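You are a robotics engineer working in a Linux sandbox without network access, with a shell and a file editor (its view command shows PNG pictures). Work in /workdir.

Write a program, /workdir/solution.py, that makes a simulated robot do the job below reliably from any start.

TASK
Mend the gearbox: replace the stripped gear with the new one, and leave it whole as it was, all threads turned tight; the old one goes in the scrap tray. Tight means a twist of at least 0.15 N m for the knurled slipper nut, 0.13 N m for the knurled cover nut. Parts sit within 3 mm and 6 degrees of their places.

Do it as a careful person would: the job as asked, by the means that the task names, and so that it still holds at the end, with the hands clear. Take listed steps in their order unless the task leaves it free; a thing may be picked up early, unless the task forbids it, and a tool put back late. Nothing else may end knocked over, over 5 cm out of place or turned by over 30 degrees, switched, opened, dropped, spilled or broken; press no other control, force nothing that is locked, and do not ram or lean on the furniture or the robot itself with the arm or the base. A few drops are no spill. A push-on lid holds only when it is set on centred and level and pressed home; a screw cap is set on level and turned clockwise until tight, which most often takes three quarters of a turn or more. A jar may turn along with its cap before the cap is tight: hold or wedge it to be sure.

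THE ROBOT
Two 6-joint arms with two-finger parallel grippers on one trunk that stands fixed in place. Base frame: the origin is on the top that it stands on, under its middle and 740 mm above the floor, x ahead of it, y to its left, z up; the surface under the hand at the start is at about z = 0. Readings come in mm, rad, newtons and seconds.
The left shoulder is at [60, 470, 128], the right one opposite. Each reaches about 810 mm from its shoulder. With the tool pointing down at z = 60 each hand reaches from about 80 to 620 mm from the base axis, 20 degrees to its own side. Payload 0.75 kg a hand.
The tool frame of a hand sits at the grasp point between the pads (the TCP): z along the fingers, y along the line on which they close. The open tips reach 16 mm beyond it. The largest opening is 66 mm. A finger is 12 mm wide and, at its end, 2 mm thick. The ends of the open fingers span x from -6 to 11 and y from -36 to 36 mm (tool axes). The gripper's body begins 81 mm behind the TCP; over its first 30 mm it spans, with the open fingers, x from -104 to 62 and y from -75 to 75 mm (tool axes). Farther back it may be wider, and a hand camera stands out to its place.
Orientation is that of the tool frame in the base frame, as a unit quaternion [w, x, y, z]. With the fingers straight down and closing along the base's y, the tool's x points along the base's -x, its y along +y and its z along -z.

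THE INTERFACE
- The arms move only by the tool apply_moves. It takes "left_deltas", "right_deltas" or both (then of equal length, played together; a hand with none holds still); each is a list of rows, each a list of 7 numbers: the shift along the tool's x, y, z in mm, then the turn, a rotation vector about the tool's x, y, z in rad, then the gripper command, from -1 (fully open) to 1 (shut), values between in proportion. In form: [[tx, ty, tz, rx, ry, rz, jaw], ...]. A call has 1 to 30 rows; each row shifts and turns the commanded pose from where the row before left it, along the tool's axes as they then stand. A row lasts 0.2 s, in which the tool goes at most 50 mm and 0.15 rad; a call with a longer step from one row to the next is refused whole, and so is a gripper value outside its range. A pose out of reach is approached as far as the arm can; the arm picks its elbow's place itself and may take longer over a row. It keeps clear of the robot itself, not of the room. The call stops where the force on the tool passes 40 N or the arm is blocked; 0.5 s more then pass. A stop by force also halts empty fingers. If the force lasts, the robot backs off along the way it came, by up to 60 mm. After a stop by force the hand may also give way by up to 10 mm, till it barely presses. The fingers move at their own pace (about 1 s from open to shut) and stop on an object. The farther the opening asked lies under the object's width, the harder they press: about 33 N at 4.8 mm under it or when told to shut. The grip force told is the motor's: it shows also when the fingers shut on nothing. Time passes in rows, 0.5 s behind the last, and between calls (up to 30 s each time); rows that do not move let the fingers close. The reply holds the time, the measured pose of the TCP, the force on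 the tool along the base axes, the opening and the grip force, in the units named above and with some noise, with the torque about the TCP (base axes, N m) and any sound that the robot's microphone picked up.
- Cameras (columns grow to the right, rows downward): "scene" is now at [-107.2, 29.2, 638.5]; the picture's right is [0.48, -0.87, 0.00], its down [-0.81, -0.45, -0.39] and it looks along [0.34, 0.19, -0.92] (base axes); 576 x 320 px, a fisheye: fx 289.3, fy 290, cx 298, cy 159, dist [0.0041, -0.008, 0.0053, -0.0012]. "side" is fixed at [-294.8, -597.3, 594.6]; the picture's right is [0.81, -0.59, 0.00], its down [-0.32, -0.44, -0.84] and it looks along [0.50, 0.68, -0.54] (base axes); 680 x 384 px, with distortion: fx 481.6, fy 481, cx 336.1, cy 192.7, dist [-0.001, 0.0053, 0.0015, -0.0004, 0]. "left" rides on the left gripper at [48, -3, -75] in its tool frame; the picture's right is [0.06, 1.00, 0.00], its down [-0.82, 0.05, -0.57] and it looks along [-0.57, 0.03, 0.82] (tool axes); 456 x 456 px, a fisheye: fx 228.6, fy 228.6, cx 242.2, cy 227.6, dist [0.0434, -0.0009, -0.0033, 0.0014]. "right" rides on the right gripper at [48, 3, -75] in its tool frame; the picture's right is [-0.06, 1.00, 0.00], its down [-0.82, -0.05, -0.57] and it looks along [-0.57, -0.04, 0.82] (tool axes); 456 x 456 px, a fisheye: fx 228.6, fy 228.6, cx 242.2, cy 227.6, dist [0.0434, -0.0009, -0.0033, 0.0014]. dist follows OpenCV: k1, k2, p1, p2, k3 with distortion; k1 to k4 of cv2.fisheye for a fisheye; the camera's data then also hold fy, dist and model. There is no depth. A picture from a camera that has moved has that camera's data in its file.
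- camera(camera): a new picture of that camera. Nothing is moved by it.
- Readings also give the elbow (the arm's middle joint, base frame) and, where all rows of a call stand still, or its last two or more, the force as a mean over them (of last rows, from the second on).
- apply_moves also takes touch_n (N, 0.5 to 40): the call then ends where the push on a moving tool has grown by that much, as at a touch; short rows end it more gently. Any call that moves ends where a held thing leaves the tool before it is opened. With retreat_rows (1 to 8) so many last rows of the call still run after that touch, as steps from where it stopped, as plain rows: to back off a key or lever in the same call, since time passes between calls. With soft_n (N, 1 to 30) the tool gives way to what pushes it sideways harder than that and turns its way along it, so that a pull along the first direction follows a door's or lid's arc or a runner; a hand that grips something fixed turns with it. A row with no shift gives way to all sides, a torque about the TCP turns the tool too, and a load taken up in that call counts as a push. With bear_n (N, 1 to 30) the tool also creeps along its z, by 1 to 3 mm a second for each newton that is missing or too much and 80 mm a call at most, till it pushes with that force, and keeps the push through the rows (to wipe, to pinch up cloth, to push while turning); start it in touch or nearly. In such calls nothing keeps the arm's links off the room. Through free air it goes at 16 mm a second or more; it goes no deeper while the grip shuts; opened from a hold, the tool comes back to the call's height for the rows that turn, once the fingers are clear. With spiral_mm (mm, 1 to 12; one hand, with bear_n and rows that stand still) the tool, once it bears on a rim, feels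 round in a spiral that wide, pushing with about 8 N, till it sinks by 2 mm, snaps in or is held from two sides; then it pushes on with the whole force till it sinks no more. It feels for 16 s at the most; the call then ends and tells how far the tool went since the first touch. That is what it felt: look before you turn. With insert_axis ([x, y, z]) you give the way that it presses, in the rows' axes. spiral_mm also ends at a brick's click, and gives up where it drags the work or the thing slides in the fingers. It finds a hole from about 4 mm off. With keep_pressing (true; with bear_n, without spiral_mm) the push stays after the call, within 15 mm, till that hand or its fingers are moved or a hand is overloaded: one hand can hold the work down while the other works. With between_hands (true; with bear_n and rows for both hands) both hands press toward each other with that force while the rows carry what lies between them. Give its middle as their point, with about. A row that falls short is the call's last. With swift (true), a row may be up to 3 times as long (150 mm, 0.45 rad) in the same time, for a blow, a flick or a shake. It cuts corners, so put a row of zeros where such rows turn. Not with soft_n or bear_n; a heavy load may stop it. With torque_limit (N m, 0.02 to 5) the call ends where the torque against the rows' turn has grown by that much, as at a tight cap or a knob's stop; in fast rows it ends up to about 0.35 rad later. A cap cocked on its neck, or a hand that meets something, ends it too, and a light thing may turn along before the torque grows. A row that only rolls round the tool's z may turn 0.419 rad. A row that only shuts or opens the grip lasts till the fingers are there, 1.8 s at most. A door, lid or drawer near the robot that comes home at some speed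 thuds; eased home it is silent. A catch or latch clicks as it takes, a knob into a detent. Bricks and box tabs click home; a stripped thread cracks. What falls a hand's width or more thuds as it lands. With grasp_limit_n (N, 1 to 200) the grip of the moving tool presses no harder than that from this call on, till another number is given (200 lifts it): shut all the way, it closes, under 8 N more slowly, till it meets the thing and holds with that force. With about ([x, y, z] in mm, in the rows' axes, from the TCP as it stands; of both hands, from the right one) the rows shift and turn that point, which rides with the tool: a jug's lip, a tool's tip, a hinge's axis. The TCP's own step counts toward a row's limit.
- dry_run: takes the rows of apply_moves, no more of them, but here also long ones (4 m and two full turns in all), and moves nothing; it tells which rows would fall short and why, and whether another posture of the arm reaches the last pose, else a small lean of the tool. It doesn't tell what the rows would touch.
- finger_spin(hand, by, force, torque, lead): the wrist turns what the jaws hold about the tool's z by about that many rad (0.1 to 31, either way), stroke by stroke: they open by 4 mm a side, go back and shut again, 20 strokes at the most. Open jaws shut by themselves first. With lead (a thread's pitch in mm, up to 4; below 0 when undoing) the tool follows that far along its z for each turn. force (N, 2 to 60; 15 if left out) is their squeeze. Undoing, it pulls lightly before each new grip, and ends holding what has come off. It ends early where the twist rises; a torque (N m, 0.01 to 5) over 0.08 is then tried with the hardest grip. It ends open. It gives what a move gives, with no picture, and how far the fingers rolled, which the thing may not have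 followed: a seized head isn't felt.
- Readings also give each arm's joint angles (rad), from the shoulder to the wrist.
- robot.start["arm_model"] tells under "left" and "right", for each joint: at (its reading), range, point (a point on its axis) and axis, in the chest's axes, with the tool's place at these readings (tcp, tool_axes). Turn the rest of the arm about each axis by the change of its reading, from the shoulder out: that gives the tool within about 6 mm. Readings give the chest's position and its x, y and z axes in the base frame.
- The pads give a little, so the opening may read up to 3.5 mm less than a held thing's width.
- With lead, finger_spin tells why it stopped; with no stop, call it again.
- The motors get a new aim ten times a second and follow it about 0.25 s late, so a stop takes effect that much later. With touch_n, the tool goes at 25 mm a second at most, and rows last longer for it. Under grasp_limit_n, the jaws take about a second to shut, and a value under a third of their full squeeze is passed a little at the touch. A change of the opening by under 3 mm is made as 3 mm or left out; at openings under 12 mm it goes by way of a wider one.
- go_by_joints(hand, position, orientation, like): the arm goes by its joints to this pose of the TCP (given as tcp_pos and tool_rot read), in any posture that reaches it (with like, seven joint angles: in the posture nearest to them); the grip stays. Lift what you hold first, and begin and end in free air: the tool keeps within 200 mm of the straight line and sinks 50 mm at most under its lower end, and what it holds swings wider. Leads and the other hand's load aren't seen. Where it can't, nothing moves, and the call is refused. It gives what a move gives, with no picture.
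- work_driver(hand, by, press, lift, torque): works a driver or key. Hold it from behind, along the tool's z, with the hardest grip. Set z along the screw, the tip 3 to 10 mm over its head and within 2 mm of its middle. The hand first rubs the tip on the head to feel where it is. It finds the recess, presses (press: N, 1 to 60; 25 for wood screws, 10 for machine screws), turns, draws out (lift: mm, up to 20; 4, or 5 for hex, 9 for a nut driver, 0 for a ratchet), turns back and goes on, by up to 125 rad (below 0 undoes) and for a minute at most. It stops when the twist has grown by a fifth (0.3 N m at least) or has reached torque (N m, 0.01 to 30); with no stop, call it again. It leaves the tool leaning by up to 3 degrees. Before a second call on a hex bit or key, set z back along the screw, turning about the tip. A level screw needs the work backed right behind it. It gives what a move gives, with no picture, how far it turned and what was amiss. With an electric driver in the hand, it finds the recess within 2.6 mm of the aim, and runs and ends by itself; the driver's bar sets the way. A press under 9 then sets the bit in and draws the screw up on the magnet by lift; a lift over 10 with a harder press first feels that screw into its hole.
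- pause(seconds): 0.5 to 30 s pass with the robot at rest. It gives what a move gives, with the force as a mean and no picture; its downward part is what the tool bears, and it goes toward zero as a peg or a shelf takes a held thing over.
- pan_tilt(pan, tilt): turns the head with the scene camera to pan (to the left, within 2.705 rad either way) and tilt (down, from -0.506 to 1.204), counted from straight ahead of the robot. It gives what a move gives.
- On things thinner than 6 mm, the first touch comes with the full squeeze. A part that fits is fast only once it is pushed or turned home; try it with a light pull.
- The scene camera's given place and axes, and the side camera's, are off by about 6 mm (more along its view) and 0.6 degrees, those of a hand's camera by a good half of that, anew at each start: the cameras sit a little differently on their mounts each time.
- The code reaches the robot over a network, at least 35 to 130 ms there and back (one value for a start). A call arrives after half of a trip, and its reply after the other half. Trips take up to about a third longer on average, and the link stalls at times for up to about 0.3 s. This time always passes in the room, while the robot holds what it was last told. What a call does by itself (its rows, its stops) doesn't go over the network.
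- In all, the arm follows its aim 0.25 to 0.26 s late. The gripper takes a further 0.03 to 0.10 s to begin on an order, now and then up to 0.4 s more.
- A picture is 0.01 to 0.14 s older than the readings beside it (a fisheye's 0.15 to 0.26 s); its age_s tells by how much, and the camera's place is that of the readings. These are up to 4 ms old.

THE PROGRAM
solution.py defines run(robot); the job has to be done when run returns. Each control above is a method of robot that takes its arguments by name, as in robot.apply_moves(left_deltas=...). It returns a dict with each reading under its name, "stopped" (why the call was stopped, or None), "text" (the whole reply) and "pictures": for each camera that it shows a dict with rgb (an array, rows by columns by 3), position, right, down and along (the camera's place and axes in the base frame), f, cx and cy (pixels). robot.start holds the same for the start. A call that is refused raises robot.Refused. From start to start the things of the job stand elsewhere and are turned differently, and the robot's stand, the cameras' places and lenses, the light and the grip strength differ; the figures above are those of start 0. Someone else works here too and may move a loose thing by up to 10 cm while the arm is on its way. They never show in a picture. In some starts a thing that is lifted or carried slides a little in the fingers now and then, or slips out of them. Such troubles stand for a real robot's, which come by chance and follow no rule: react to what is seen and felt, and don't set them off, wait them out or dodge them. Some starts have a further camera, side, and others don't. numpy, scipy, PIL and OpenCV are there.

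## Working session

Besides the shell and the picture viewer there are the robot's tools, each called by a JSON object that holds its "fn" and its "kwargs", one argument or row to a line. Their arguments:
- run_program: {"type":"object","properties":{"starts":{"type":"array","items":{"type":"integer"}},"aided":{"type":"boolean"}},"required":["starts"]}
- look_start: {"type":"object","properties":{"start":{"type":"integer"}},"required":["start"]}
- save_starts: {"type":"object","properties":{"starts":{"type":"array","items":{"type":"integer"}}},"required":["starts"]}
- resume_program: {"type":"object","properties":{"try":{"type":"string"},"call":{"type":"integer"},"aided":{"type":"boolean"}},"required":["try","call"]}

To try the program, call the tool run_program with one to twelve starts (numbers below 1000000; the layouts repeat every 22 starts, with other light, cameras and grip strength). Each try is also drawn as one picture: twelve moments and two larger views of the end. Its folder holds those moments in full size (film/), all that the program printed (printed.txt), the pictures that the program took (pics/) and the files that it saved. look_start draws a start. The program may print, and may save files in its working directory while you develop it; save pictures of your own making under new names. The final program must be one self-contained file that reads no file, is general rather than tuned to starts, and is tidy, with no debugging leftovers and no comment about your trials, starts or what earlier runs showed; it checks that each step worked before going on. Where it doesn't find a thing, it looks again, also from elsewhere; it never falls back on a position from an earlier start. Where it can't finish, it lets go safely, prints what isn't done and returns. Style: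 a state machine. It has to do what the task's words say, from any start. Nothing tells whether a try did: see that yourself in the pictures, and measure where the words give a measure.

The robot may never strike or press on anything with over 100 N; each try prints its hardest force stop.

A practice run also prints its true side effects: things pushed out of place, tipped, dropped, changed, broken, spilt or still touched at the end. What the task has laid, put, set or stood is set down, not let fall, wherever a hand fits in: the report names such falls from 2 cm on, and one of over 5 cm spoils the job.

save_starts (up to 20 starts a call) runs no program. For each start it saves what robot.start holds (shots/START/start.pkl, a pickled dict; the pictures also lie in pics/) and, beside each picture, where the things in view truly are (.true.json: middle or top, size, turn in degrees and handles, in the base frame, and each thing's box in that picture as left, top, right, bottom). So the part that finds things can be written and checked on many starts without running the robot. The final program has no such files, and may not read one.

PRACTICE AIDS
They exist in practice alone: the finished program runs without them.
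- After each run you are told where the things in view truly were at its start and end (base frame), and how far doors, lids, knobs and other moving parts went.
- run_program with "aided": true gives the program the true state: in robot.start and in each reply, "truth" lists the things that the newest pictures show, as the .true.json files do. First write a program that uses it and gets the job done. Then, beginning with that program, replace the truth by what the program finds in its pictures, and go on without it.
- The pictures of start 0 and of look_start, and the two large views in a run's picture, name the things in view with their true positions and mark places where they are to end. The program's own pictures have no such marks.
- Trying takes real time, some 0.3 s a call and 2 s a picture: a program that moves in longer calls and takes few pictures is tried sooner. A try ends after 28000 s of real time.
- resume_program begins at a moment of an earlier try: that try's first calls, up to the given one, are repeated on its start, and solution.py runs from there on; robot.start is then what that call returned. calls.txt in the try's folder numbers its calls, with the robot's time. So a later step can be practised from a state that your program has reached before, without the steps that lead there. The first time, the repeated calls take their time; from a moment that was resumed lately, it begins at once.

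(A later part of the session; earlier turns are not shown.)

```bash
cd /workdir/dev; cat src/70_job.py
```

```text
# ---------------------------------------------------------------- the job

HEAD_POSES = [(0, 1.1), (0.45, 1.1), (-0.45, 1.1), (0, 0.85)]
SIDE_VIEWS = [(150, 0.6, 0), (110, -0.9, 0)]        # height, yaw toward the arm's own side, lean
GEARBOX_VIEWS = [(200, -1.2, 0), (175, 0, 0.25), (175, 1.2, 0), (175, 2.3, 0), (168, 0.5, -0.25), (168, -0.6, 0)]
WORK_HEIGHT = 100.0     # the gearbox is fitted about a point this high, where its place matters
RAISED_CASE = placed(CASE, 0, -WORK_HEIGHT)
RUNNING_GRIP = 20
FIRM_TWIST = 0.25
MOST_FAILURES, MOST_STEPS = 4, 200


class Job:
    """The state machine. Each state is a method that gives the name of the next."""

    def __init__(self, robot):
        self.robot = robot
        self.arms = [Arm(robot, side) for side in ('left', 'right')]
        self.parts = make_parts()
        self.old_gear, self.new_gear = self.parts[-2:]
        self.new_gear.where = 'lost'
        self.bench = Bench(self.arms, self.parts)
        self.scene_bias = None      # what the scene camera's places are off by
        self.arm = self.part = self.goal = self.trouble = None
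        self.failures = Counter()

    def run(self, state='survey'):
        for _ in range(MOST_STEPS):
            if state is None:
                return
            try:
                state = getattr(self, state)()
            except (Trouble, self.robot.Refused) as trouble:
                step = state.replace('_', ' '), self.part and self.part.name
                print(f'{step[0]} ({step[1] or "all"}): {trouble}')
                self.trouble = trouble
                self.failures[step] += 1
                state = 'give_up' if self.failures[step] > MOST_FAILURES else 'recover'
        self.give_up()

    # -- moving about

    def use(self, arm):
        """Work with this arm; the other gets out of its way."""
        if self.arm not in (None, arm):
            self.travel(self.arm.rest)
        self.arm = arm
        return arm

    def held_part(self):
        return next((part for part in self.parts if part.where == 'held'), None)

    def travel(self, target):
        part = self.held_part()
        height = TRAVEL_HEIGHT if part is None else max(TRAVEL_HEIGHT, part.clear + part.pinch[0] + 3)
        self.arm.follow(self.bench.route(self.arm, target, height, part))

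    def rise(self, by):
        """Straight up and slowly, from where the hand may be touching something."""
        self.arm.move(self.arm.at_height(self.arm.pose.p[2] + by), step=5, free=False)

    # -- looking

    def in_the_way(self, but=None):
        """What may hide a thing from the hand's camera."""
        things = self.bench.mounted(but) + [(FITTINGS, self.bench.places['gearbox'])] + self.bench.tall()
        part = self.held_part()
        return things + ([(part.model, self.arm.pose * part.held)] if part not in (None, but) else [])

    def overview(self):
        """The large things as the scene camera sees them, from the first head pose that shows them all."""
        models = {**THINGS, 'gearbox': self.bench.gearbox_model()}
        for pan, tilt in HEAD_POSES:
            self.robot.pan_tilt(pan=pan, tilt=tilt)
            time.sleep(0.3)
            try:
                return find_things(Shot(self.robot.camera(camera='scene')['pictures']['scene']), models)
            except Trouble as trouble:
                self.trouble = trouble
        raise self.trouble

    def sight_gearbox(self, shot):
        box, others = self.bench.places['gearbox'], self.in_the_way()
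        guess, spread = Pose.upright(*box.p[:2], WORK_HEIGHT, box.yaw), [4, 4, 0.3, 0.3 * DEG, 0.3 * DEG, 2 * DEG]
        fit = Fit(shot, RAISED_CASE, guess, spread, others)
        if fit.share < 0.7:
            guess = search(shot, RAISED_CASE, turns(guess, 8, 2), 21, 3, others)[0]
            fit = max(fit, Fit(shot, RAISED_CASE, guess, spread, others), key=lambda fit: fit.good)
        if fit.share < 0.45 or fit.good < 15:
            raise Moved('the gearbox is not where it was')
        self.bench.places['gearbox'] = Pose.upright(*(fit.pose.p - UP * WORK_HEIGHT), fit.pose.yaw)

    def sight_tray(self, shot):
        others = self.in_the_way()
        guess = search(shot, TRAY, turns(self.bench.places['tray'], 6, 2), 21, 3, others)[0]
        fit = Fit(shot, TRAY, guess, [5, 5, 0.5, 0.3 * DEG, 0.3 * DEG, 3 * DEG], others)
        if fit.share < 0.5 or fit.good < 15:
            raise Moved('the tray is not where it was')
        self.bench.places['tray'] = Pose.upright(*fit.pose.p[:2], 0, fit.pose.yaw)

    def match_loose(self, shot, part, guess, shift):
        """The fit of a part that stands within the shift of a pose, or None."""
        others = self.in_the_way() + [(CASE, self.bench.places['gearbox'])]
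        guess = search(shot, part.model, turns(guess, 0 if part.round else 9, 3), shift, 1.5, others)[0]
        fit = Fit(shot, part.model, guess, [4, 4, 0.2, 0.002, 0.002, 0.002 if part.round else 0.06], others)
        return fit if fit.share > 0.55 and fit.good >= 12 and part.looks_right(shot, fit.pose) else None

    def sight_loose(self, part, shift):
        fit = self.match_loose(self.arm.look(), part, part.pose, shift)
        if fit is None:
            part.where = 'lost'
            raise Trouble('it is not where it was')
        part.pose = Pose.upright(*fit.pose.p[:2], part.pose.p[2], fit.pose.yaw)

    def sight_held(self, shot, part):
        """Note how the part sits in the fingers now."""
        self.check_grip(part)
        guess, spread = self.arm.pose * part.held, [2, 2, 0.5, 0.03, 0.03, 0.002 if part.round else 0.04]
        fit = Fit(shot, part.model, guess, spread, reaches=(5, 3, 2))
        if fit.share < 0.45:
            part.askew = True
        else:
            part.held = self.arm.pose.inv() * part.levelled(fit.pose)

    def seen_rise(self, shot, part):
        """How far over its seat the part shows on the gearbox, or None if it doesn't."""
        others, spread = self.in_the_way(part), [0.7, 0.7, 2, 0.01, 0.01, 0.01]
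        fits = [Fit(shot, part.model, self.bench.mount(part, part.seat + rise), spread, others, (3, 2, 2))
                for rise in (0, 3, 6, 10)]
        fit = max(fits, key=lambda fit: fit.good)
        seen = fit.share > 0.5 and fit.good >= 10 and part.looks_right(shot, fit.pose)
        return fit.pose.p[2] - self.bench.mount(part, part.seat).p[2] if seen else None

    # -- gripping

    def check_grip(self, part):
        if abs(self.arm.gap - part.width) > 3.5:
            raise Trouble(f'the fingers are {self.arm.gap:.0f} mm apart on it')

    def grasp(self, part, target, force=FULL_GRIP):
        """Lower the open fingers round the part and shut them."""
        arm, hover = self.arm, max(0, 3 - part.pinch[0])
        arm.move(target.shifted(UP * hover), step=5)
        arm.centre(target.shifted(UP * hover), 0.9, 4)
        if hover:
            arm.move(arm.pose.shifted(UP * (target.p[2] - arm.pose.p[2])), step=2, free=False)
        arm.shut(force)
        self.check_grip(part)

    def take_hold(self, part, at):
        part.held, part.where = self.arm.pose.inv() * at, 'held'

    def on_mount(self, part, grip, turn=0.0):
        """The fingertips' pose on the mounted part."""
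        return part.grasp(self.bench.mount(part), self.bench.places['gearbox'].yaw + grip.yaw + turn, grip.lean)

    def approach(self, part, grip, turn=0.0):
        """Bring the open fingers just over the mounted part, by sight."""
        arm = self.use(grip.arm)
        arm.open(part.opening)
        self.travel(self.on_mount(part, grip, turn).shifted(UP * (part.clear - part.seat - part.rise)))
        self.sight_gearbox(arm.look())
        arm.move(self.on_mount(part, grip, turn).shifted(UP * 12), step=8)
        self.sight_gearbox(arm.look())

    def lift_off(self, part):
        """Draw the held part up until it is clear of the gearbox."""
        self.rise(part.clear - self.foot(part))
        self.sight_held(self.arm.look(), part)

    def foot(self, part):
        """The height of the held part's foot over the table."""
        return (self.arm.pose * part.held).p[2] - self.bench.places['gearbox'].p[2]

    def comes_off(self, part):
        """Pull lightly at the nut in the fingers: does it follow?"""
        free = self.arm.press(-7) < -3.5
        self.check_grip(part)
        return free

    def turn_nut(self, part, angle, **options):
        """Turn the gripped nut, following its thread. Gives the angle made."""
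        lead = part.thread.pitch / (2 * np.pi)
        rise = np.clip(part.rise + lead * angle, 0, part.free_rise) - np.clip(part.rise, 0, part.free_rise)
        made = self.arm.turn(angle, self.bench.mount(part).p, rise, **options)
        part.rise = np.clip(part.rise + lead * made, 0, part.free_rise)
        return made

    def grip_anew(self, part, grip, turn, force):
        """Let go of the nut, turn the hand to the start of the next stroke and grip again."""
        arm = self.arm
        arm.open(part.opening)
        arm.turn(arm.turn_to(self.on_mount(part, grip, turn)), self.bench.mount(part).p, free=True)
        self.sight_gearbox(arm.look())
        self.grasp(part, self.on_mount(part, grip, turn), force)

    def pass_gate(self, part, gate):
        """Try the held part at the gate's offsets until it sinks through."""
        arm, grip = self.arm, part.grip
        for x, y, twist in gate.offsets:
            box = self.bench.places['gearbox']
            if gate.loose:
                above = self.bench.mount(part, gate.z + 3) * Pose.upright(x, y, 0, twist)
                target = part.carried(above, box.yaw + grip.yaw)
                arm.move(target, step=4)
                arm.centre(target, 0.6, 6)
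            else:
                self.slide(part, gate.z + 3)
                arm.turn(twist, self.bench.mount(part).p, step=0.02)
            for _ in range(2):
                arm.press(min(7, self.foot(part) - part.seat - part.rise + 3))
            self.check_grip(part)
            if self.foot(part) < gate.z - gate.sink:
                return
            self.rise(gate.z + 4 - self.foot(part))
        part.askew = True
        raise Trouble('it does not go on')

    def slide(self, part, z):
        """Lower the held part along the shaft in stages, so that a snag is noticed early."""
        while self.foot(part) > z + 2:
            before = self.foot(part)
            by = min(14, before - z)
            self.arm.move(self.arm.pose.shifted(-UP * by), step=4, free=False)
            if before - self.foot(part) < by / 3:
                part.askew = True
                raise Trouble('it sticks on the shaft')

    # -- the states

    def survey(self):
        """Find the large things, and calibrate each arm and its camera against them."""
        bench = self.bench
        for arm in self.arms:
            arm.move(arm.at_height(290), arm.at_height(290, Pose([arm.pose.p[0], *arm.rest.p[1:]], arm.rest.R)),
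                     arm.rest)
        self.arm = None
        rough = self.overview()
        bench.places = dict(rough)
        survey = Survey(self.arms, {name: rough[name] for name in THINGS}, THINGS)
        for arm in self.arms:
            self.use(arm)
            fingers = []
            for gap in (30, WIDEST):
                arm.open(gap)
                fingers.append((arm.look(), arm.gap))
            arm.mount = fit_fingers(fingers, arm.mount)
            own = max(('board', 'tray'), key=lambda name: arm.sign * rough[name].p[1])
            seen = 0
            for name, views in ((own, SIDE_VIEWS), ('gearbox', GEARBOX_VIEWS)):
                for z, yaw, lean in views:
                    self.travel(bench.viewpoint(arm, bench.places[name].p, z, arm.sign * yaw, lean))
                    seen += survey.add(arm, arm.look())
                    bench.places.update(survey.places)
            if seen < 5:
                raise Trouble(f'the {arm.side} camera shows too little')
        survey.refine()
        if survey.refine() > 0.6:
            raise Trouble('the views do not agree')
        self.scene_bias = np.mean([survey.places[name].p - rough[name].p for name in THINGS], 0)
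        bench.places.update(survey.places, leaflet=rough['leaflet'].shifted(self.scene_bias))
        self.new_gear.pose = bench.places['board'].shifted(UP * BOARD_TOP)
        return 'decide'

    def look_round(self):
        """See with the scene camera where the large things stand now."""
        self.travel(self.arm.rest)
        for name, pose in self.overview().items():
            pose, known = pose.shifted(self.scene_bias), self.bench.places[name]
            if length(pose.p - known.p) > 10 or abs(np.sin(pose.yaw - known.yaw)) > 0.1:
                self.bench.places[name] = pose
        return 'decide'

    def decide(self):
        """Choose the part that is next, where it has to go, and the step that brings it on."""
        old = self.old_gear
        missing = [part for part in self.parts[::-1] if part is not old
                   and (part.where != 'mounted' or part.askew or part.thread and not part.tight)]
        if old.where == 'mounted':
            part = self.held_part() or next(part for part in self.parts if part.where == 'mounted')
            self.goal = 'tray' if part is old else 'table'
        elif old.where != 'loose' or not self.bench.in_tray(old.pose):
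            part, self.goal = old, 'tray'
        elif missing:
            part, self.goal = missing[0], 'gearbox'
        else:
            self.part = None
            return 'inspect'
        lost = [part for part in self.parts if part.where == 'lost']
        self.part = part = lost[0] if lost and part.where != 'held' else part
        if part.where == 'lost':
            return 'find'
        if part.where == 'loose':
            return 'pick_up'
        if part.where == 'held':
            return 'put_on' if self.goal == 'gearbox' and not (part.onward or part.askew) else 'set_down'
        if self.goal == 'gearbox' and not part.askew:
            return 'screw_on'
        return 'unscrew' if part.thread else 'take_off'

    def unscrew(self):
        part = self.part
        part.grip, part.onward = self.bench.plan(part, 'table', self.arm)
        part.tight, grip = False, part.grip
        self.approach(part, grip, -grip.span)
        self.grasp(part, self.on_mount(part, grip, -grip.span))
        turned = self.turn_nut(part, grip.span)
        while part.rise < part.free_rise / 2 or not self.comes_off(part):
            if turned > 2 * np.pi * (part.thread.turns + 3):
                raise Trouble('it does not come off')
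            self.grip_anew(part, grip, -grip.span, FULL_GRIP if turned < 3 else RUNNING_GRIP)
            turned += self.turn_nut(part, grip.span)
        self.arm.shut()
        part.held, part.where = part.grasp(Pose(), 0, grip.lean).inv(), 'held'
        self.lift_off(part)
        return 'decide'

    def take_off(self):
        part = self.part
        part.grip, part.onward = self.bench.plan(part, 'tray' if self.goal == 'tray' else 'table', self.arm)
        self.approach(part, part.grip)
        self.grasp(part, self.on_mount(part, part.grip))
        self.take_hold(part, self.bench.mount(part))
        self.lift_off(part)
        return 'decide'

    def set_down(self):
        """Lay the held part in the tray or on a free spot of the table."""
        part, arm, bench, grip = self.part, self.arm, self.bench, self.part.grip
        scrap = self.goal == 'tray' and not part.onward
        spot = bench.in_the_tray() if scrap else bench.free_spot(part, [grip, part.onward or grip])
        yaw = spot and bench.table_yaw(part, spot, grip)
        if yaw is None:
            part.onward = None if part.onward else grip
            raise Trouble('there is no room for it')
        self.travel(part.carried(spot.shifted(UP * (60 if scrap else 25)), yaw))
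        shot = arm.look()
        self.sight_held(shot, part)
        if scrap:
            self.sight_tray(shot)
            spot = bench.in_the_tray()
            arm.move(part.carried(spot.shifted(UP * 45), yaw), step=8)
        arm.move(part.carried(spot.shifted(UP * 6), yaw), step=6)
        for _ in range(4):
            if arm.press(6) < 2.5:
                break
        at = arm.pose * part.held
        if at.p[2] > spot.p[2] + 7 and not part.askew:
            bench.shunned.append(spot)
            raise Trouble('something lies under it')
        arm.open(part.opening)
        part.where, part.pose, part.askew = 'loose', Pose.upright(*at.p[:2], spot.p[2], at.yaw), False
        self.rise(28)
        self.sight_loose(part, 9)
        return 'decide'

    def find(self):
        """Look for a lost part on the gearbox and round the place where it was last, from several sides."""
        part, bench, last = self.part, self.bench, self.part.pose.p
        arms = sorted(self.arms, key=lambda arm: length(last - arm.shoulder))
        for arm, yaw in product(arms, (0, 1.6, -1.6)):
            self.use(arm).open(WIDEST)
            back = rot(UP * (arm.bearing(last) + yaw))[:, 0] * 45
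            self.travel(bench.viewpoint(arm, last - back, 150, yaw))
            shot = arm.look()
            if length((last - bench.mount(part).p)[:2]) < 15:
                self.sight_gearbox(shot)
                rise = self.seen_rise(shot, part)
                if rise is not None:
                    part.where, part.askew = 'mounted', rise > 2 and not part.thread
                    part.rise = part.free_rise if part.thread else rise * part.askew
                    return 'decide'
            fits = [self.match_loose(shot, part, guess, 3) for guess in self.candidates(shot, part, last)]
            fits = [fit for fit in fits if fit and fit.share > 0.7]
            if fits:
                pose = max(fits, key=lambda fit: fit.good).pose
                part.where, part.askew = 'loose', False
                part.pose = Pose.upright(*pose.p[:2], bench.support(pose.p)[1], pose.yaw)
                return 'decide'
        raise Moved('it is nowhere to be seen')

    def candidates(self, shot, part, near):
        """Poses round a point at which the picture has edges like the part's."""
        guesses = [Pose.upright(x, y, self.bench.support((x, y))[1])
                   for x, y in near[:2] + np.mgrid[-120:121:40, -120:121:40].reshape(2, -1).T]
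        if not part.round:
            guesses = [turned for guess in guesses for turned in turns(guess, 180, 10)]
        found = search(shot, part.model, guesses, 20, 2.5, self.in_the_way(), count=10)
        return [Pose([*pose.p[:2], self.bench.support(pose.p)[1]], pose.R) for pose in found]

    def pick_up(self):
        part = self.part
        part.grip, part.onward = self.bench.plan(part, self.goal, self.arm)
        arm, lean = self.use(part.grip.arm), part.grip.lean
        yaw = self.bench.table_yaw(part, part.pose, part.grip)

        def target():
            return part.grasp(part.pose, yaw if part.round else part.pose.yaw + part.grip.yaw, lean)
        arm.open(part.opening)
        self.travel(target().shifted(UP * 45))
        self.sight_loose(part, 12)
        arm.move(target().shifted(UP * 14), step=7)
        self.sight_loose(part, 3)
        self.grasp(part, target())
        self.take_hold(part, part.pose)
        self.rise(22)
        self.sight_held(arm.look(), part)
        return 'decide'

    def put_on(self):
        part, arm, bench, grip = self.part, self.arm, self.bench, self.part.grip

        def above(z):
            return part.carried(bench.mount(part, z), bench.places['gearbox'].yaw + grip.yaw)
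        part.rise = part.free_rise
        self.travel(above(part.clear))
        for z in (None, part.gates[0].z + 9):
            if z:
                arm.move(above(z), step=5)
            shot = arm.look()
            self.sight_held(shot, part)
            self.sight_gearbox(shot)
            if part.askew:
                raise Trouble('it sits askew in the fingers')
        for gate in part.gates:
            self.pass_gate(part, gate)
        if part.thread:
            self.turn_nut(part, -grip.span)
        else:
            self.slide(part, part.seat + 3)
            for _ in range(2):
                arm.press(min(7, self.foot(part) - part.seat + 3))
            if self.foot(part) > part.seat + 3:
                part.askew = True
                raise Trouble('it does not go down to its seat')
        part.where = 'mounted'
        if part.thread:
            return 'screw_on'
        arm.open(part.opening)
        self.rise(part.pinch[1] + 10)
        shot = arm.look()
        self.sight_gearbox(shot)
        self.check_seated(shot, part)
        return 'decide'

    def check_seated(self, shot, part):
        rise = self.seen_rise(shot, part)
        if rise is not None and rise > 2.5:
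            part.askew, part.rise = True, rise
            raise Trouble(f'it sits {rise:.0f} mm too high')

    def screw_on(self):
        """Run the nut down with a light grip, and tighten it with the full one."""
        part = self.part
        if self.arm.jaw < 1:
            part.grip = self.bench.plan(part, 'table', self.arm)[0]
            self.approach(part, part.grip)
        grip, arm, turned = part.grip, self.arm, 0.0
        while not part.tight:
            if turned > 2 * np.pi * (part.thread.turns + 3):
                part.askew = True
                raise Trouble('it does not get tight')
            self.grip_anew(part, grip, 0, RUNNING_GRIP)
            turned -= self.turn_nut(part, -grip.span, torque_limit=0.08)
            if arm.stalled or turned > 2 * np.pi * (part.thread.turns + 0.5):
                part.tight = self.tighten(part) > part.thread.tight + 0.03
                turned += 1
        arm.open(part.opening)
        part.rise = 0.0
        self.rise(20)
        shot = arm.look()
        self.sight_gearbox(shot)
        self.check_seated(shot, part)
        return 'decide'

    def tighten(self, part):
        """Turn the nut on in small steps till it is firm or the fingers slip. Gives the greatest twist."""
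        best, turned = 0.0, 0.0
        while best < FIRM_TWIST and turned < 1.2:
            self.grip_anew(part, part.grip, 0, FULL_GRIP)
            twists = [0.0, 0.0]
            for _ in range(int(part.grip.span / 0.11)):
                turned -= self.turn_nut(part, -0.11, step=0.04)
                twists.append(self.arm.twist)
                best = max(best, np.mean(twists[-3:]))
                if best >= FIRM_TWIST or turned >= 1.2:
                    break
        return best

    def inspect(self):
        """See that the old gear still lies in the tray."""
        self.part, bench = self.old_gear, self.bench
        arm = self.use(min(self.arms, key=lambda arm: length(self.part.pose.p - arm.shoulder)))
        arm.open(WIDEST)
        self.travel(bench.viewpoint(arm, self.part.pose.p, 90))
        self.sight_tray(arm.look())
        self.sight_loose(self.part, 12)
        return 'finish' if bench.in_tray(self.part.pose) else 'decide'

    def finish(self):
        self.travel(self.arm.rest)
        print('The gear is replaced, both nuts are tight and the old gear lies in the scrap tray.')

    def recover(self):
        """Get the hand clear after a failed step, and note whether it still has its part."""
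        arm, part = self.arm, self.held_part()
        if self.scene_bias is None:
            return 'survey'
        if part:
            arm.shut()
            if abs(arm.gap - part.width) > 3.5:
                part.where, part.pose = 'lost', arm.pose * part.held
        if self.held_part():
            self.rise(max(0, part.clear - self.foot(part)))
        else:
            arm.open(self.part.opening if self.part else WIDEST)
            self.rise(max(0, TRAVEL_HEIGHT - arm.pose.p[2]))
        return 'look_round' if isinstance(self.trouble, Moved) else 'decide'

    def give_up(self):
        """Lay down what is held, take the hands away and tell what is left."""
        steps = [self.recover, lambda: self.held_part() and self.set_down(), lambda: self.travel(self.arm.rest)]
        self.part, self.goal = self.held_part() or self.part, 'table'
        for step in steps if self.scene_bias is not None else []:
            try:
                step()
            except (Trouble, self.robot.Refused) as trouble:
                print(trouble)
        old = self.old_gear
        if old.where != 'loose' or not self.bench.in_tray(old.pose):
            print('Not done: the stripped gear is not in the scrap tray.')
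        for part in self.parts:
            if part is not old and (part.where != 'mounted' or part.askew or part.thread and not part.tight):
                print(f'Not done: the {part.name} is not {"tight" if part.thread else "in place"}.')


def run(robot):
    Job(robot).run()
```

```bash
cd /workdir/dev; cat devlib.py harness.py fv.py lib.py t_mock.py; ls ../runs | tail -8; ls ../runs/032_start21 | head -20
```

```text
# ---- development helpers
import pickle, os, time
np.set_printoptions(linewidth=200, suppress=True, precision=2)
class Proxy:
    def __init__(s, robot):
        s.r = robot; s.start = robot.start; s.Refused = robot.Refused; s.n = 0; s.log = [('start', {}, robot.start)]; s.truth = {}; s.note(robot.start)
    def note(s, r):
        for t in r.get('truth', []) or []:
            if 'centre' in t: s.truth[t['name']] = t
    def __getattr__(s, name):
        def call(**k):
            r = getattr(s.r, name)(**k); s.n += 1; s.note(r)
            s.log.append((name, k, {a: b for a, b in r.items() if a != 'pictures'}))
            if r.get('stopped') or 'out of reach' in r['text'] or 'sound' in r['text']: L('  !!', s.n, name, r.get('stopped'), [l for l in r['text'].split('\n') if not l.startswith(('left', 'right', 'chest', 'head', 'time'))])
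            return r
        return call
class Pk(pickle.Pickler):
    def persistent_id(s, o): return 'robot' if isinstance(o, Proxy) else None
    def reducer_override(s, o):
        if isinstance(o, type) and o.__module__ == Pose.__module__: return (eval, ('__import__("builtins").CLS["%s"]' % o.__name__,))
        return NotImplemented
def dump(o, fn):
    with open(fn, 'wb') as f: Pk(f).dump(o)
def undump(fn, robot=None):
    import builtins; builtins.CLS = globals()
    class Up(pickle.Unpickler):
        def persistent_load(s, i): return robot
    return Up(open(fn, 'rb')).load()
def overlay(shot, edges, sc=2):
    im = cv2.resize(shot.rgb, None, fx=sc, fy=sc, interpolation=cv2.INTER_CUBIC)
    for e in edges:
        for u, f, w in zip(e.pixels, e.found, e.weights):
            cv2.circle(im, tuple(((u + .5) * sc * 16 - 8).astype(int)), 17, (0, 255, 0) if w > .3 and np.linalg.norm(u - f) < .9 else (255, 0, 255), -1, cv2.LINE_AA, 4)
    return im
def saveim(fn, im): cv2.imwrite(fn, np.ascontiguousarray(im[..., ::-1]))
def tpose(t, dx=0): 
    return Pose.upright(*t['centre'][:2], 0, t['yaw'] * DEG) * Pose((dx, 0, 0))


# ---- development harness
import glob, sys, traceback
TN = {'cover nut': 'knurled cover nut', 'cover': 'clutch cover', 'slipper nut': 'knurled slipper nut', 'collar': 'spring collar', 'spring': 'slipper spring'}
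H = type('H', (), dict(fits=[], tag='', job=None, f=None, notes=[]))
def L(*a):
    print(f'{H.robot.n:4d}', *a, file=H.f, flush=True)
def now(): return next(r['time'] for _, _, r in H.robot.log[::-1] if 'time' in r)
def r1(v): return '[' + ' '.join(f'{x:.1f}' for x in np.ravel(v)) + ']'
def tru(name):
    t = H.robot.truth.get(TN.get(name, name))
    return f"T{[round(v) for v in t['centre'][:2]]} y{t['yaw']:.0f} t{t.get('tilt')} z{t.get('foot_top_z')}" if t else ''
def wrapm(cls, name, after, before=None):
    old = getattr(cls, name)
    def new(s, *a, **k):
        tag, H.tag = H.tag, name; n0 = len(H.fits); b = before(s, *a, **k) if before else None
        try: r = old(s, *a, **k)
        except Exception as e:
            L('    !', name, e, [(f['good'], f['count']) for f in H.fits[n0:]][:8]); raise
        finally: H.tag = tag
        after(s, r, b, H.fits[n0:], *a, **k); return r
    setattr(cls, name, new)
_Fit = Fit.__init__
def _fit(s, shot, model, guess, spread, others=(), reaches=(6, 4, 2.5, 2)):
    _Fit(s, shot, model, guess, spread, others, reaches)
    if hasattr(shot, 'n'): H.fits.append(dict(n=shot.n, side=shot.side, gap=shot.gap, mount=shot.mount, q=shot.q, tag=H.tag, camera=shot.camera, model=model, guess=guess, spread=spread, others=others, reaches=reaches, pose=s.pose, good=s.good, count=s.count, part=H.job.part and H.job.part.name, truth=dict(H.robot.truth)))
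Fit.__init__ = _fit
def _look(a, shot, b, fits):
    shot.n, shot.side, shot.gap, shot.mount, shot.q = H.robot.n, a.side, a.gap, a.mount, a.q.copy()
wrapm(Arm, 'look', _look)
gc = lambda fits: ' '.join(f"{f['good']}/{f['count']}" for f in fits)
D6 = np.array([1, 1, 1, 57.3, 57.3, 57.3])
wrapm(Job, 'sight_gearbox', lambda s, r, b, f, *a: L('    box', gc(f), r1((b.step_to(s.bench.places['gearbox']) * D6)[[0, 1, 5]]), f"z{s.bench.places['gearbox'].p[2]:.1f}", tru('gearbox case')[:18]), lambda s, *a: s.bench.places['gearbox'])
wrapm(Job, 'sight_tray', lambda s, r, b, f, *a: L('    tray', gc(f), r1((b.step_to(s.bench.places['tray']) * D6)[[0, 1, 5]])), lambda s, *a: s.bench.places['tray'])
wrapm(Job, 'sight_loose', lambda s, r, b, f, p, sh: L('    loose', gc(f), r1((b.step_to(p.pose) * D6)[[0, 1, 5]]), r1(p.pose.p), tru(p.name)), lambda s, p, sh: p.pose)
wrapm(Job, 'sight_held', lambda s, r, b, f, sh, p: L('    held', gc(f), r1(b.step_to(p.held)[:3]), r1(p.held.p), f"tilt {f[0]['pose'].tilt / DEG:.1f} gap {s.arm.gap} foot {s.foot(p):.1f}", 'ASKEW' * p.askew, tru(p.name)), lambda s, sh, p: p.held)
wrapm(Job, 'seen_rise', lambda s, r, b, f, sh, p: L('    rise', gc(f), r if r is None else round(r, 1), tru(p.name)))
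wrapm(Job, 'turn_nut', lambda s, r, b, f, p, a, **k: L(f'    turn {r:.2f} rise {p.rise:.2f} twist {s.arm.twist:.2f} gap {s.arm.gap} grip {s.arm.reply[s.arm.side + "_finger_force"]}', s.arm.reply[s.arm.side + '_force'], 'stall' * s.arm.stalled))
wrapm(Job, 'grasp', lambda s, r, b, f, p, t, *a: L('    grasp miss', r1((t.step_to(s.arm.pose) * D6)), 'gap', s.arm.gap, s.arm.reply[s.arm.side + '_finger_force']))
wrapm(Job, 'tighten', lambda s, r, b, f, p: (L('    tighten', round(r, 3)), H.notes.append(f'{p.name} twist {r:.2f}')))
def _press(a, r, b, f, d):
    p = H.job.held_part(); x = ''
    if p: x = f'foot {H.job.foot(p):.1f} off ' + r1((a.pose * p.held).p[:2] - H.job.bench.mount(p).p[:2])
    L(f'    press {d:.1f} -> {r:.1f}', x, a.reply[a.side + '_force'])
wrapm(Arm, 'press', _press)
def _tint(p, r, b, f, shot, pose):
    if p.tint:
        seen = shot.colour(pose(np.c_[circle(0.8 * p.radius, count=16)[0], np.full(16, p.model[0].top)])); t = np.array(p.tint)
        L('      tint', p.name, seen, round(length(seen / seen.sum() - t / t.sum()), 3))
wrapm(Part, 'looks_right', _tint)
wrapm(Survey, 'add', lambda s, r, b, f, a, sh: L('    view', a.side, gc(f), r1(a.offset / DEG)))
wrapm(Survey, 'refine', lambda s, r, b, f: L('    refine', round(r, 2), [r1(a.offset / DEG) for a in s.arms]))
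def _state(name):
    old = getattr(Job, name)
    def new(s):
        if name != 'decide':
            p = s.part; L(f'== {name}', p and p.name, f't={now():.0f}')
            if not H.depth:
                s.ck = (name, H.robot.n); os.makedirs('ck', exist_ok=True)
                for a in s.arms: a.reply = {k: v for k, v in a.reply.items() if k != 'pictures'}
                tr_, s.trouble = s.trouble, (Moved('x') if isinstance(s.trouble, Moved) else None)
                dump(s, f'ck/{H.robot.n:04d}_{name}.pkl'); s.trouble = tr_
        H.depth += 1
        try: return old(s)
        except Trouble as e: L('  TROUBLE', e); raise
        finally:
            H.depth -= 1; p = s.part
            if name in ('unscrew', 'take_off', 'pick_up') and p.grip: L('    grip', p.grip.arm.side, r1([p.grip.yaw / DEG, p.grip.lean / DEG, p.grip.span]), 'onward', bool(p.onward))
            if name == 'survey' and H.robot.truth:
                for k, n, dx in (('gearbox', 'gearbox case', 3), ('board', 'ribbed board', 0), ('tray', 'scrap tray', 0), ('leaflet', 'leaflet', 0)):
                    if n in H.robot.truth and k in s.bench.places: L('   ', k, r1((tpose(H.robot.truth[n], dx).step_to(s.bench.places[k]) * D6)[[0, 1, 5]]))
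            if name != 'decide':
                dump(H.fits, 'fits.pkl')
                if name in STOP_AFTER or (name, p and p.name) in STOP_AFTER: raise SystemExit
    setattr(Job, name, new)
STOP_AFTER = ()
for _n in 'survey look_round decide unscrew take_off set_down find pick_up put_on screw_on inspect finish recover give_up'.split(): _state(_n)
def run(robot):
    H.robot = robot = Proxy(robot); H.f = open('log.txt', 'w'); H.depth = 0; state = 'survey'; t0 = time.process_time()
    if robot.start['time'] > 0:
        H.job = job = undump(RESUME, robot); state, robot.n = job.ck
        for a in job.arms: a.read(robot.start)
        fresh = {p.name: p for p in make_parts()}
        for p in job.parts:
            for k in ('model', 'width', 'pinch', 'face', 'seat', 'tint', 'gates', 'thread'): setattr(p, k, getattr(fresh[p.name], k))
    else: H.job = job = Job(robot)
    try: job.run(state)
    except SystemExit: pass
    except Exception: print(traceback.format_exc()[-400:]); L(traceback.format_exc())
    pickle.dump(robot.log[1:], open('calls.pkl', 'wb'))
    print('END', robot.n, 'calls', round(now()), 's, cpu', round(time.process_time() - t0), H.notes)
"""load(run) -> fits with shots"""
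exec(open('/workdir/dev/lib.py').read())
import json, sys
from PIL import Image
_shots = {}
_pics = {}
def pics(run):
    if run not in _pics:
        c = pickle.load(open(f'/workdir/runs/{run}/calls.pkl', 'rb')); n0 = int(open(f'/workdir/runs/{run}/log.txt').read().split()[0])
        fs = sorted(glob.glob(f'/workdir/runs/{run}/pics/*.png'), key=lambda b: int(os.path.basename(b).split('_')[0]))
        ns = [n0 + i + 1 for i, (n, k, r) in enumerate(c) if n == 'camera']; _pics[run] = dict(zip(ns[::-1], fs[::-1]))
    return _pics[run]
def shot_of(run, f):
    key = (run, f['n'])
    if key not in _shots:
        base = pics(run)[f['n']]
        j = json.load(open(base[:-4] + '.json')); j['rgb'] = np.array(Image.open(base).convert('RGB'))
        s = Shot(j); s.camera = f['camera']; s.mask_hand(f['mount'], f['gap']); s.n = f['n']
        if len(_shots) > 60: _shots.clear()
        _shots[key] = s
    return _shots[key]
def load(run): return undump(f'/workdir/runs/{run}/fits.pkl')
def crop(shot, fit, size=None, out=330, label=''):
    e = fit.edges; lo, hi = e.pixels.min(0) - 14, e.pixels.max(0) + 14; c = (lo + hi) / 2; r = size or (hi - lo).max() / 2
    sc = out / (2 * r); M = np.array([[sc, 0, (r - c[0]) * sc], [0, sc, (r - c[1]) * sc]])
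    im = cv2.warpAffine(shot.rgb, M, (out, out), flags=cv2.INTER_CUBIC)
    px = shot.project(fit.pose(e.points)); ok = (np.abs(e.misses(shot.camera.inv() * fit.pose)) < .9) & (e.weights > .3)
    for u, g in zip(px, ok): cv2.circle(im, tuple(((u - c + r) * sc * 16).astype(int)), 20, (0, 255, 0) if g else (255, 0, 255), -1, cv2.LINE_AA, 4)
    cv2.putText(im, f'{label} {fit.good}/{fit.count}', (3, 12), 0, .42, (255, 255, 0), 1, cv2.LINE_AA)
    return im
def grid(ims, cols=4, fn='/tmp/s.png'):
    ims = ims + [ims[0] * 0] * (-len(ims) % cols); saveim(fn, np.vstack([np.hstack(ims[i:i + cols]) for i in range(0, len(ims), cols)]))
def refit(run, f, model=None): return Fit(shot_of(run, f), model or f['model'], f['guess'], f['spread'], f['others'], f['reaches'])
if __name__ == '__main__':
    ims = []
    for a in sys.argv[1:]:
        run, ns = a.split(':'); F = load(run)
        for n in ns.split(','):
            n, _, k = n.partition('.'); f = [f for f in F if f['n'] == int(n)][int(k or 0)]
            ims.append(crop(shot_of(run, f), refit(run, f), label=f"{run[4:]} {n} {f['tag']}"))
    grid(ims)
import glob
_g = globals()
for _f in sorted(glob.glob('/workdir/dev/src/*.py')) + ['/workdir/dev/devlib.py']: exec(compile(open(_f).read(), _f, 'exec'), _g)
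exec(open('lib.py').read())
import json, sys, traceback
class R:
    class Refused(Exception): pass
class MArm(Arm):
    def follow(s, path, free=True, **o):
        q0 = s.q; s.q = np.array(path[-1]); s.robot.rows += len(path) + 6; J = s.robot.job; p = J.part
        for q in path:
            c = clearance(s.pose_at(q)(hand_points(s.gap)), [(LEAFLET, s.robot.places['leaflet']), (MAST, Pose())]); s.robot.near = min(s.robot.near, c)
        if o.get('torque_limit') and p.rise < 1: return False
        return True
    def press(s, d):
        J = s.robot.job; p = J.part; z = s.pose.p[2]
        if d > 0:
            floor = p.seat + p.rise if length((s.pose.p - J.bench.mount(p).p)[:2]) < 20 else J.bench.support(s.pose.p)[1]
            d = min(d, J.foot(p) - floor)
        elif p.rise < p.free_rise - .01: d = 0
        s.q = s.track([s.pose.shifted(-UP * d)])[0]; s.robot.rows += 8; return d
    def centre(s, t, w, n): s.robot.rows += 10
    def open(s, g): s.gap = g; s.jaw = -1; s.robot.rows += 6
    def shut(s, f=0): s.gap = s.robot.job.part.width; s.jaw = 1; s.twist = .3; s.robot.rows += 6
    def look(s): s.robot.pics += 1
Arm = MArm
class MS:
    def __init__(s, a, p, m): s.places = p
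    def add(s, a, sh): return True
    def refine(s): return 0
Survey = MS; fit_fingers = lambda a, b: b
class MJob(Job):
    def overview(s): return dict(s.robot.places)
    def sight_gearbox(s, sh): pass
    def sight_tray(s, sh): pass
    def sight_loose(s, p, sh): s.arm.look()
    def sight_held(s, sh, p): pass
    def seen_rise(s, sh, p): return 0
    def find(s): s.part.where, s.part.pose = 'loose', s.robot.new; return 'decide'
    def take_hold(s, p, at): Job.take_hold(s, p, at); s.robot.out += f' {p.grip.arm.side[0]}{p.grip.lean / DEG:.0f}/{p.grip.yaw / DEG:.0f}' + (f'[{p.grip.span:.1f}]' if p.thread else '')
    def set_down(s):
        r = Job.set_down(s); s.robot.out += f'({s.part.pose.p[0]:.0f},{s.part.pose.p[1]:.0f})'; return r
    def finish(s): s.travel(s.arm.rest)
for i in (map(int, sys.argv[1:]) if sys.argv[1:] else range(22)):
    T = {t['name']: t for f in glob.glob(f'/workdir/shots/{i}/pics/*.true.json') for t in json.load(open(f))['things'] if 'centre' in t}
    r = R(); r.start = pickle.load(open(f'/workdir/shots/{i}/start.pkl', 'rb')); r.rows = r.pics = 0; r.near = 999; r.out = ''
    r.places = dict(gearbox=tpose(T['gearbox case'], 3), board=tpose(T['ribbed board']), tray=tpose(T['scrap tray']), leaflet=tpose(T['leaflet'])); r.new = Pose([*T['new gear']['centre'][:2], 6])
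    t0 = time.time(); r.job = J = MJob(r); J.run()
    print(i, r.out, f'| {r.rows * .2:.0f}s {r.pics}pics near {r.near:.0f} cpu {time.time() - t0:.0f}', flush=True)
030_start21
031_start0
031_start13
031_start21
031_start9
032_start0
032_start13
032_start21
calls.pkl
calls.txt
ck
film
film.png
fits.pkl
log.txt
pics
printed.txt
solution.py
```

```bash
cd /workdir/runs; grep -v "turn \|grasp miss\|box " 032_start21/log.txt | cut -c1-170 | tail -130
```

```text
 479     held 40/48 [-0.2 -0.5 0.2] [-1.2 0.1 6.1] tilt 0.9 gap 18.8 foot 20.8  T[308, 280] y-117 t0 z[20.0, 32.0]
 479     grip left [0.0 0.0 0.0] onward False
 479 == put_on pressure plate t=1023
 481     held 41/48 [0.0 -0.2 0.2] [-1.1 -0.1 6.3] tilt 1.5 gap 18.4 foot 137.6  T[212, 11] y-60 t1 z[137.0, 149.0]
 483     held 39/48 [0.1 0.1 0.2] [-1.0 -0.0 6.4] tilt 0.4 gap 18.4 foot 138.4  T[212, 8] y-60 t0 z[138.0, 150.0]
 485     press 7.0 -> 7.0 foot 127.0 off [-0.6 0.6] [-1.9, 4.6, -2.8]
 486     press 7.0 -> 4.2 foot 122.8 off [-0.8 0.4] [-0.3, 1.0, -0.9]
 490     press 4.9 -> 1.8 foot 90.2 off [-0.8 0.2] [-0.8, 0.4, 0.4]
 491     press 3.2 -> -0.0 foot 90.2 off [-1.0 0.3] [-1.7, 6.5, -3.9]
 494       tint pressure plate [233.  218.  206.5] 0.022
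 494     rise 35/43 35/43 16/40 10/39 -0.6 T[209, 9] y-60 t0 z[90.0, 101.0]
 494 == pick_up spring t=1048
 497       tint spring [ 58.5 134.5  55. ] 0.056
 497     loose 24/42 [-0.4 0.3 0.0] [261.9 254.7 0.0] T[264, 255] y-17 t0 z[0.0, 13.0]
 499       tint spring [35.5 97.  34. ] 0.042
 499     loose 29/42 [0.0 -0.5 0.0] [261.9 254.3 0.0] T[264, 255] y-17 t0 z[0.0, 13.0]
 506     held 25/29 [-0.1 0.3 0.0] [-0.2 -0.0 3.3] tilt 0.5 gap 13.6 foot 22.6  T[263, 255] y-17 t0 z[23.0, 36.0]
 506     grip left [0.0 0.0 0.0] onward False
 506 == put_on spring t=1066
 508     held 22/29 [-0.2 -0.3 0.1] [-0.4 -0.3 3.3] tilt 1.5 gap 13.6 foot 140.2  T[207, 9] y-49 t1 z[140.0, 153.0]
 510     held 22/30 [0.2 -0.1 0.0] [-0.2 -0.5 3.4] tilt 0.4 gap 13.6 foot 138.2  T[211, 9] y-49 t1 z[138.0, 151.0]
 513     press 7.0 -> 7.1 foot 127.3 off [-0.3 0.6] [-1.3, 4.7, -2.5]
 514     press 7.0 -> 5.4 foot 121.9 off [-0.3 0.5] [1.3, -2.3, 0.7]
 517     press 5.9 -> 2.7 foot 101.3 off [-0.9 -0.2] [1.2, -6.4, 8.3]
 518     press 3.3 -> -0.3 foot 101.6 off [-0.8 0.5] [-2.5, 6.1, -2.9]
 521       tint spring [68.  96.5 53. ] 0.177
 521     rise 18/24 10/23 11/24 9/22 None T[210, 9] y-49 t0 z[101.0, 114.0]
 521 == pick_up collar t=1090
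 524       tint collar [152.   97.   19.5] 0.061
 524     loose 46/46 [0.1 0.2 0.0] [276.3 209.1 0.0] T[277, 209] y-83 t0 z[0.0, 7.0]
 526       tint collar [116.5  72.    9. ] 0.095
 526     loose 44/46 [-0.8 -0.4 0.0] [275.5 208.7 0.0] T[277, 209] y-83 t0 z[0.0, 7.0]
 531     held 25/36 [0.2 -0.0 -0.0] [-2.8 -0.1 -0.5] tilt 0.6 gap 18.8 foot 19.7  T[276, 209] y-83 t0 z[20.0, 27.0]
 531     grip left [0.0 0.0 0.0] onward False
 531 == put_on collar t=1106
 533     held 22/33 [-0.2 -0.2 -0.1] [-3.0 -0.3 -0.6] tilt 0.7 gap 18.4 foot 135.9  T[211, 8] y-66 t1 z[135.0, 143.0]
 535     held 25/33 [0.2 0.2 -0.1] [-2.8 -0.1 -0.7] tilt 1.2 gap 18.4 foot 138.5  T[210, 8] y-66 t0 z[138.0, 145.0]
 537     press 7.0 -> 3.7 foot 129.3 off [-0.2 -0.2] [2.7, -7.5, 2.0]
 538     press 7.0 -> 5.7 foot 123.5 off [-1.0 -0.3] [0.5, 0.3, -1.5]
 540     press 6.6 -> 2.2 foot 115.4 off [-1.1 0.3] [-1.5, 7.4, -3.2]
 541     press 4.4 -> -0.3 foot 115.7 off [-1.1 0.4] [-1.6, 3.2, -2.4]
 544     rise 14/23 14/28 9/29 16/46 None T[210, 9] y-65 t0 z[114.0, 121.0]
 544 == pick_up slipper nut t=1126
 547       tint slipper nut [201.   24.5  15. ] 0.061
 547     loose 46/46 [-0.3 0.2 0.0] [166.3 141.2 0.0] T[167, 144] y91 t0 z[0.0, 11.0]
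 549       tint slipper nut [161.   15.    9.5] 0.101
 549     loose 46/46 [0.2 -0.2 0.0] [166.5 141.1 0.0] T[167, 144] y91 t0 z[0.0, 11.0]
 555     held 35/36 [-0.2 -0.0 -0.1] [-2.5 -0.0 2.4] tilt 0.3 gap 21.2 foot 21.6  T[168, 144] y91 t0 z[21.0, 33.0]
 555     grip left [131.6 0.0 5.4] onward False
 555 == put_on slipper nut t=1142
 558     held 33/36 [0.1 0.1 -0.0] [-2.4 0.0 2.4] tilt 0.5 gap 21.2 foot 141.6  T[210, 10] y-114 t0 z[142.0, 153.0]
 560     held 30/36 [0.1 0.0 -0.1] [-2.3 0.0 2.3] tilt 0.5 gap 21.2 foot 136.8  T[210, 10] y-114 t0 z[137.0, 148.0]
 562     press 7.0 -> 4.5 foot 130.0 off [0.4 -0.4] [2.6, -8.0, 2.2]
 563     press 4.2 -> 1.0 foot 129.1 off [0.2 -0.1] [-0.1, 2.3, -2.9]
 565 == screw_on slipper nut t=1167
 638   !! 638 apply_moves stopped in row 19 (left hand): the torque grew by the amount asked; the commanded pose is now the measured one ['stopped in row 19 (left hand): 
 658     tighten 0.243
 661       tint slipper nut [187.  21.  12.] 0.079
 661     rise 39/46 36/46 13/46 11/46 -0.4 T[210, 10] y176 t0 z[121.0, 132.0]
 661 == pick_up cover t=1429
 664     loose 50/64 [0.2 -0.3 0.6] [276.0 98.9 0.0] T[278, 117] y83 t0 z[0.0, 72.0]
 666     loose 42/53 [-0.0 -0.3 -0.7] [276.0 98.5 0.0] T[278, 117] y83 t0 z[0.0, 72.0]
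 670     held 42/51 [-0.2 -0.9 0.1] [-0.5 0.4 51.7] tilt 0.8 gap 32.0 foot 21.1  T[277, 117] y83 t0 z[21.0, 93.0]
 670     grip left [-90.0 0.0 0.0] onward False
 670 == put_on cover t=1442
 672     held 23/52 [0.0 0.0 0.0] [-0.5 0.4 51.7] tilt 1.0 gap 32.0 foot 142.7 ASKEW T[223, -3] y-49 t1 z[142.0, 216.0]
 672   TROUBLE it sits askew in the fingers
 672 == recover cover t=1448
 674 == set_down cover t=1451
 676     held 43/51 [-0.1 0.1 0.1] [-0.6 0.5 51.8] tilt 1.0 gap 32.0 foot 24.7 ASKEW T[279, 116] y86 t0 z[25.0, 97.0]
 678     press 6.0 -> 7.0 foot 0.5 off [64.9 90.7] [-1.8, 3.4, -2.8]
 679     press 6.0 -> 0.5 foot 0.1 off [65.3 89.9] [-2.3, 5.3, 4.9]
 682     loose 43/59 [0.2 -0.8 0.8] [276.4 98.0 0.0] T[277, 117] y86 t0 z[0.0, 72.0]
 682 == pick_up cover t=1467
 685     loose 52/63 [-0.1 0.4 0.1] [276.3 98.3 0.0] T[277, 117] y86 t0 z[0.0, 72.0]
 687     loose 40/53 [-0.1 -0.2 -0.7] [276.2 98.1 0.0] T[277, 117] y86 t0 z[0.0, 72.0]
 691     held 42/50 [-0.1 1.0 0.1] [-1.7 0.2 51.4] tilt 0.8 gap 32.0 foot 19.6  T[277, 119] y86 t0 z[19.0, 92.0]
 691     grip left [-90.0 0.0 0.0] onward False
 691 == put_on cover t=1480
 693     held 17/50 [0.0 0.0 0.0] [-1.7 0.2 51.4] tilt 0.9 gap 32.0 foot 141.6 ASKEW T[222, -6] y-49 t1 z[141.0, 214.0]
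 693   TROUBLE it sits askew in the fingers
 693 == recover cover t=1486
 695 == set_down cover t=1489
 697     held 44/50 [0.0 0.1 0.1] [-1.7 0.3 51.5] tilt 0.8 gap 32.0 foot 26.8 ASKEW T[277, 119] y86 t0 z[27.0, 99.0]
 699     press 6.0 -> 3.7 foot -0.1 off [66.9 88.2] [4.8, -7.1, 4.4]
 700     press 6.0 -> -0.1 foot -0.0 off [67.0 88.1] [0.6, -0.5, 5.2]
 703     loose 43/58 [-0.1 0.0 0.3] [277.5 97.2 0.0] T[278, 116] y86 t0 z[0.0, 72.0]
 703 == pick_up cover t=1505
 706     loose 52/63 [0.2 -0.1 0.4] [277.6 97.0 0.0] T[278, 116] y86 t0 z[0.0, 72.0]
 708     loose 43/53 [-0.4 0.2 -0.4] [277.3 97.2 0.0] T[278, 116] y86 t0 z[0.0, 72.0]
 714     held 40/50 [-0.7 0.4 0.1] [-1.9 0.2 52.0] tilt 0.8 gap 32.0 foot 20.3  T[278, 117] y86 t0 z[20.0, 93.0]
 714     grip left [-90.0 0.0 0.0] onward False
 714 == put_on cover t=1520
 716     held 21/50 [0.0 0.0 0.0] [-1.9 0.2 52.0] tilt 0.9 gap 32.0 foot 143.8 ASKEW T[223, -4] y-49 t1 z[143.0, 217.0]
 716   TROUBLE it sits askew in the fingers
 716 == recover cover t=1527
 718 == set_down cover t=1529
 720     held 38/50 [0.0 0.2 0.1] [-1.9 0.4 52.0] tilt 1.0 gap 32.0 foot 26.0 ASKEW T[280, 117] y86 t0 z[26.0, 98.0]
 722     press 6.0 -> 4.8 foot 1.3 off [67.1 90.4] [3.0, -4.5, 0.8]
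 723     press 6.0 -> 1.2 foot 0.0 off [66.4 91.0] [0.3, -0.2, 2.9]
 726     loose 46/57 [0.3 -0.4 0.3] [277.0 99.7 0.0] T[278, 118] y86 t0 z[0.0, 72.0]
 726 == pick_up cover t=1546
 729     loose 54/64 [-0.3 -0.1 0.2] [276.8 99.6 0.0] T[278, 118] y86 t0 z[0.0, 72.0]
 731     loose 41/52 [0.3 -0.2 -0.2] [277.1 99.5 0.0] T[278, 118] y86 t0 z[0.0, 72.0]
 737     held 38/51 [0.6 0.8 0.1] [-0.9 0.5 52.4] tilt 0.9 gap 32.0 foot 21.0  T[277, 119] y87 t0 z[21.0, 94.0]
 737     grip left [-90.0 0.0 0.0] onward False
 737 == put_on cover t=1561
 739     held 19/52 [0.0 0.0 0.0] [-0.9 0.5 52.4] tilt 1.3 gap 32.0 foot 144.6 ASKEW T[223, -6] y-49 t1 z[144.0, 218.0]
 739   TROUBLE it sits askew in the fingers
 739 == recover cover t=1568
 741 == set_down cover t=1570
 743     held 40/51 [-0.2 -0.1 0.1] [-1.1 0.4 52.5] tilt 0.7 gap 32.0 foot 23.3 ASKEW T[278, 116] y86 t0 z[23.0, 95.0]
 745     press 6.0 -> 6.0 foot 0.1 off [65.4 91.7] [-3.4, 4.9, 0.8]
 746     press 6.0 -> 0.1 foot -0.0 off [66.2 90.6] [-1.3, 0.8, 5.9]
 749     loose 49/59 [-0.3 -0.4 0.4] [276.6 99.3 0.0] T[277, 118] y86 t0 z[0.0, 72.0]
 749 == pick_up cover t=1586
 752     loose 52/63 [-0.2 0.4 0.2] [276.5 99.6 0.0] T[277, 118] y86 t0 z[0.0, 72.0]
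 754     loose 42/51 [0.2 -0.6 -0.3] [276.7 99.1 0.0] T[277, 118] y86 t0 z[0.0, 72.0]
 758     held 41/50 [-0.6 0.2 0.2] [-1.1 0.4 51.6] tilt 1.1 gap 32.0 foot 19.4  T[277, 118] y87 t0 z[19.0, 92.0]
 758     grip left [-90.0 0.0 0.0] onward False
 758 == put_on cover t=1599
 760     held 19/51 [0.0 0.0 0.0] [-1.1 0.4 51.6] tilt 1.4 gap 32.0 foot 140.6 ASKEW T[222, -5] y-49 t1 z[140.0, 213.0]
 760   TROUBLE it sits askew in the fingers
 760 == give_up cover t=1605
 760 == recover cover t=1605
 762 == set_down cover t=1608
 764     held 40/50 [-0.1 0.2 0.1] [-1.1 0.6 51.8] tilt 1.4 gap 32.0 foot 27.2 ASKEW T[279, 115] y86 t0 z[27.0, 100.0]
 766     press 6.0 -> 5.5 foot -0.0 off [66.8 88.4] [-0.1, -0.2, -0.1]
 767     press 6.0 -> 0.2 foot -0.2 off [66.8 88.0] [-2.1, 3.1, 3.7]
 770     loose 41/56 [-0.1 -0.2 0.2] [277.5 96.7 0.0] T[278, 115] y86 t0 z[0.0, 72.0]
```

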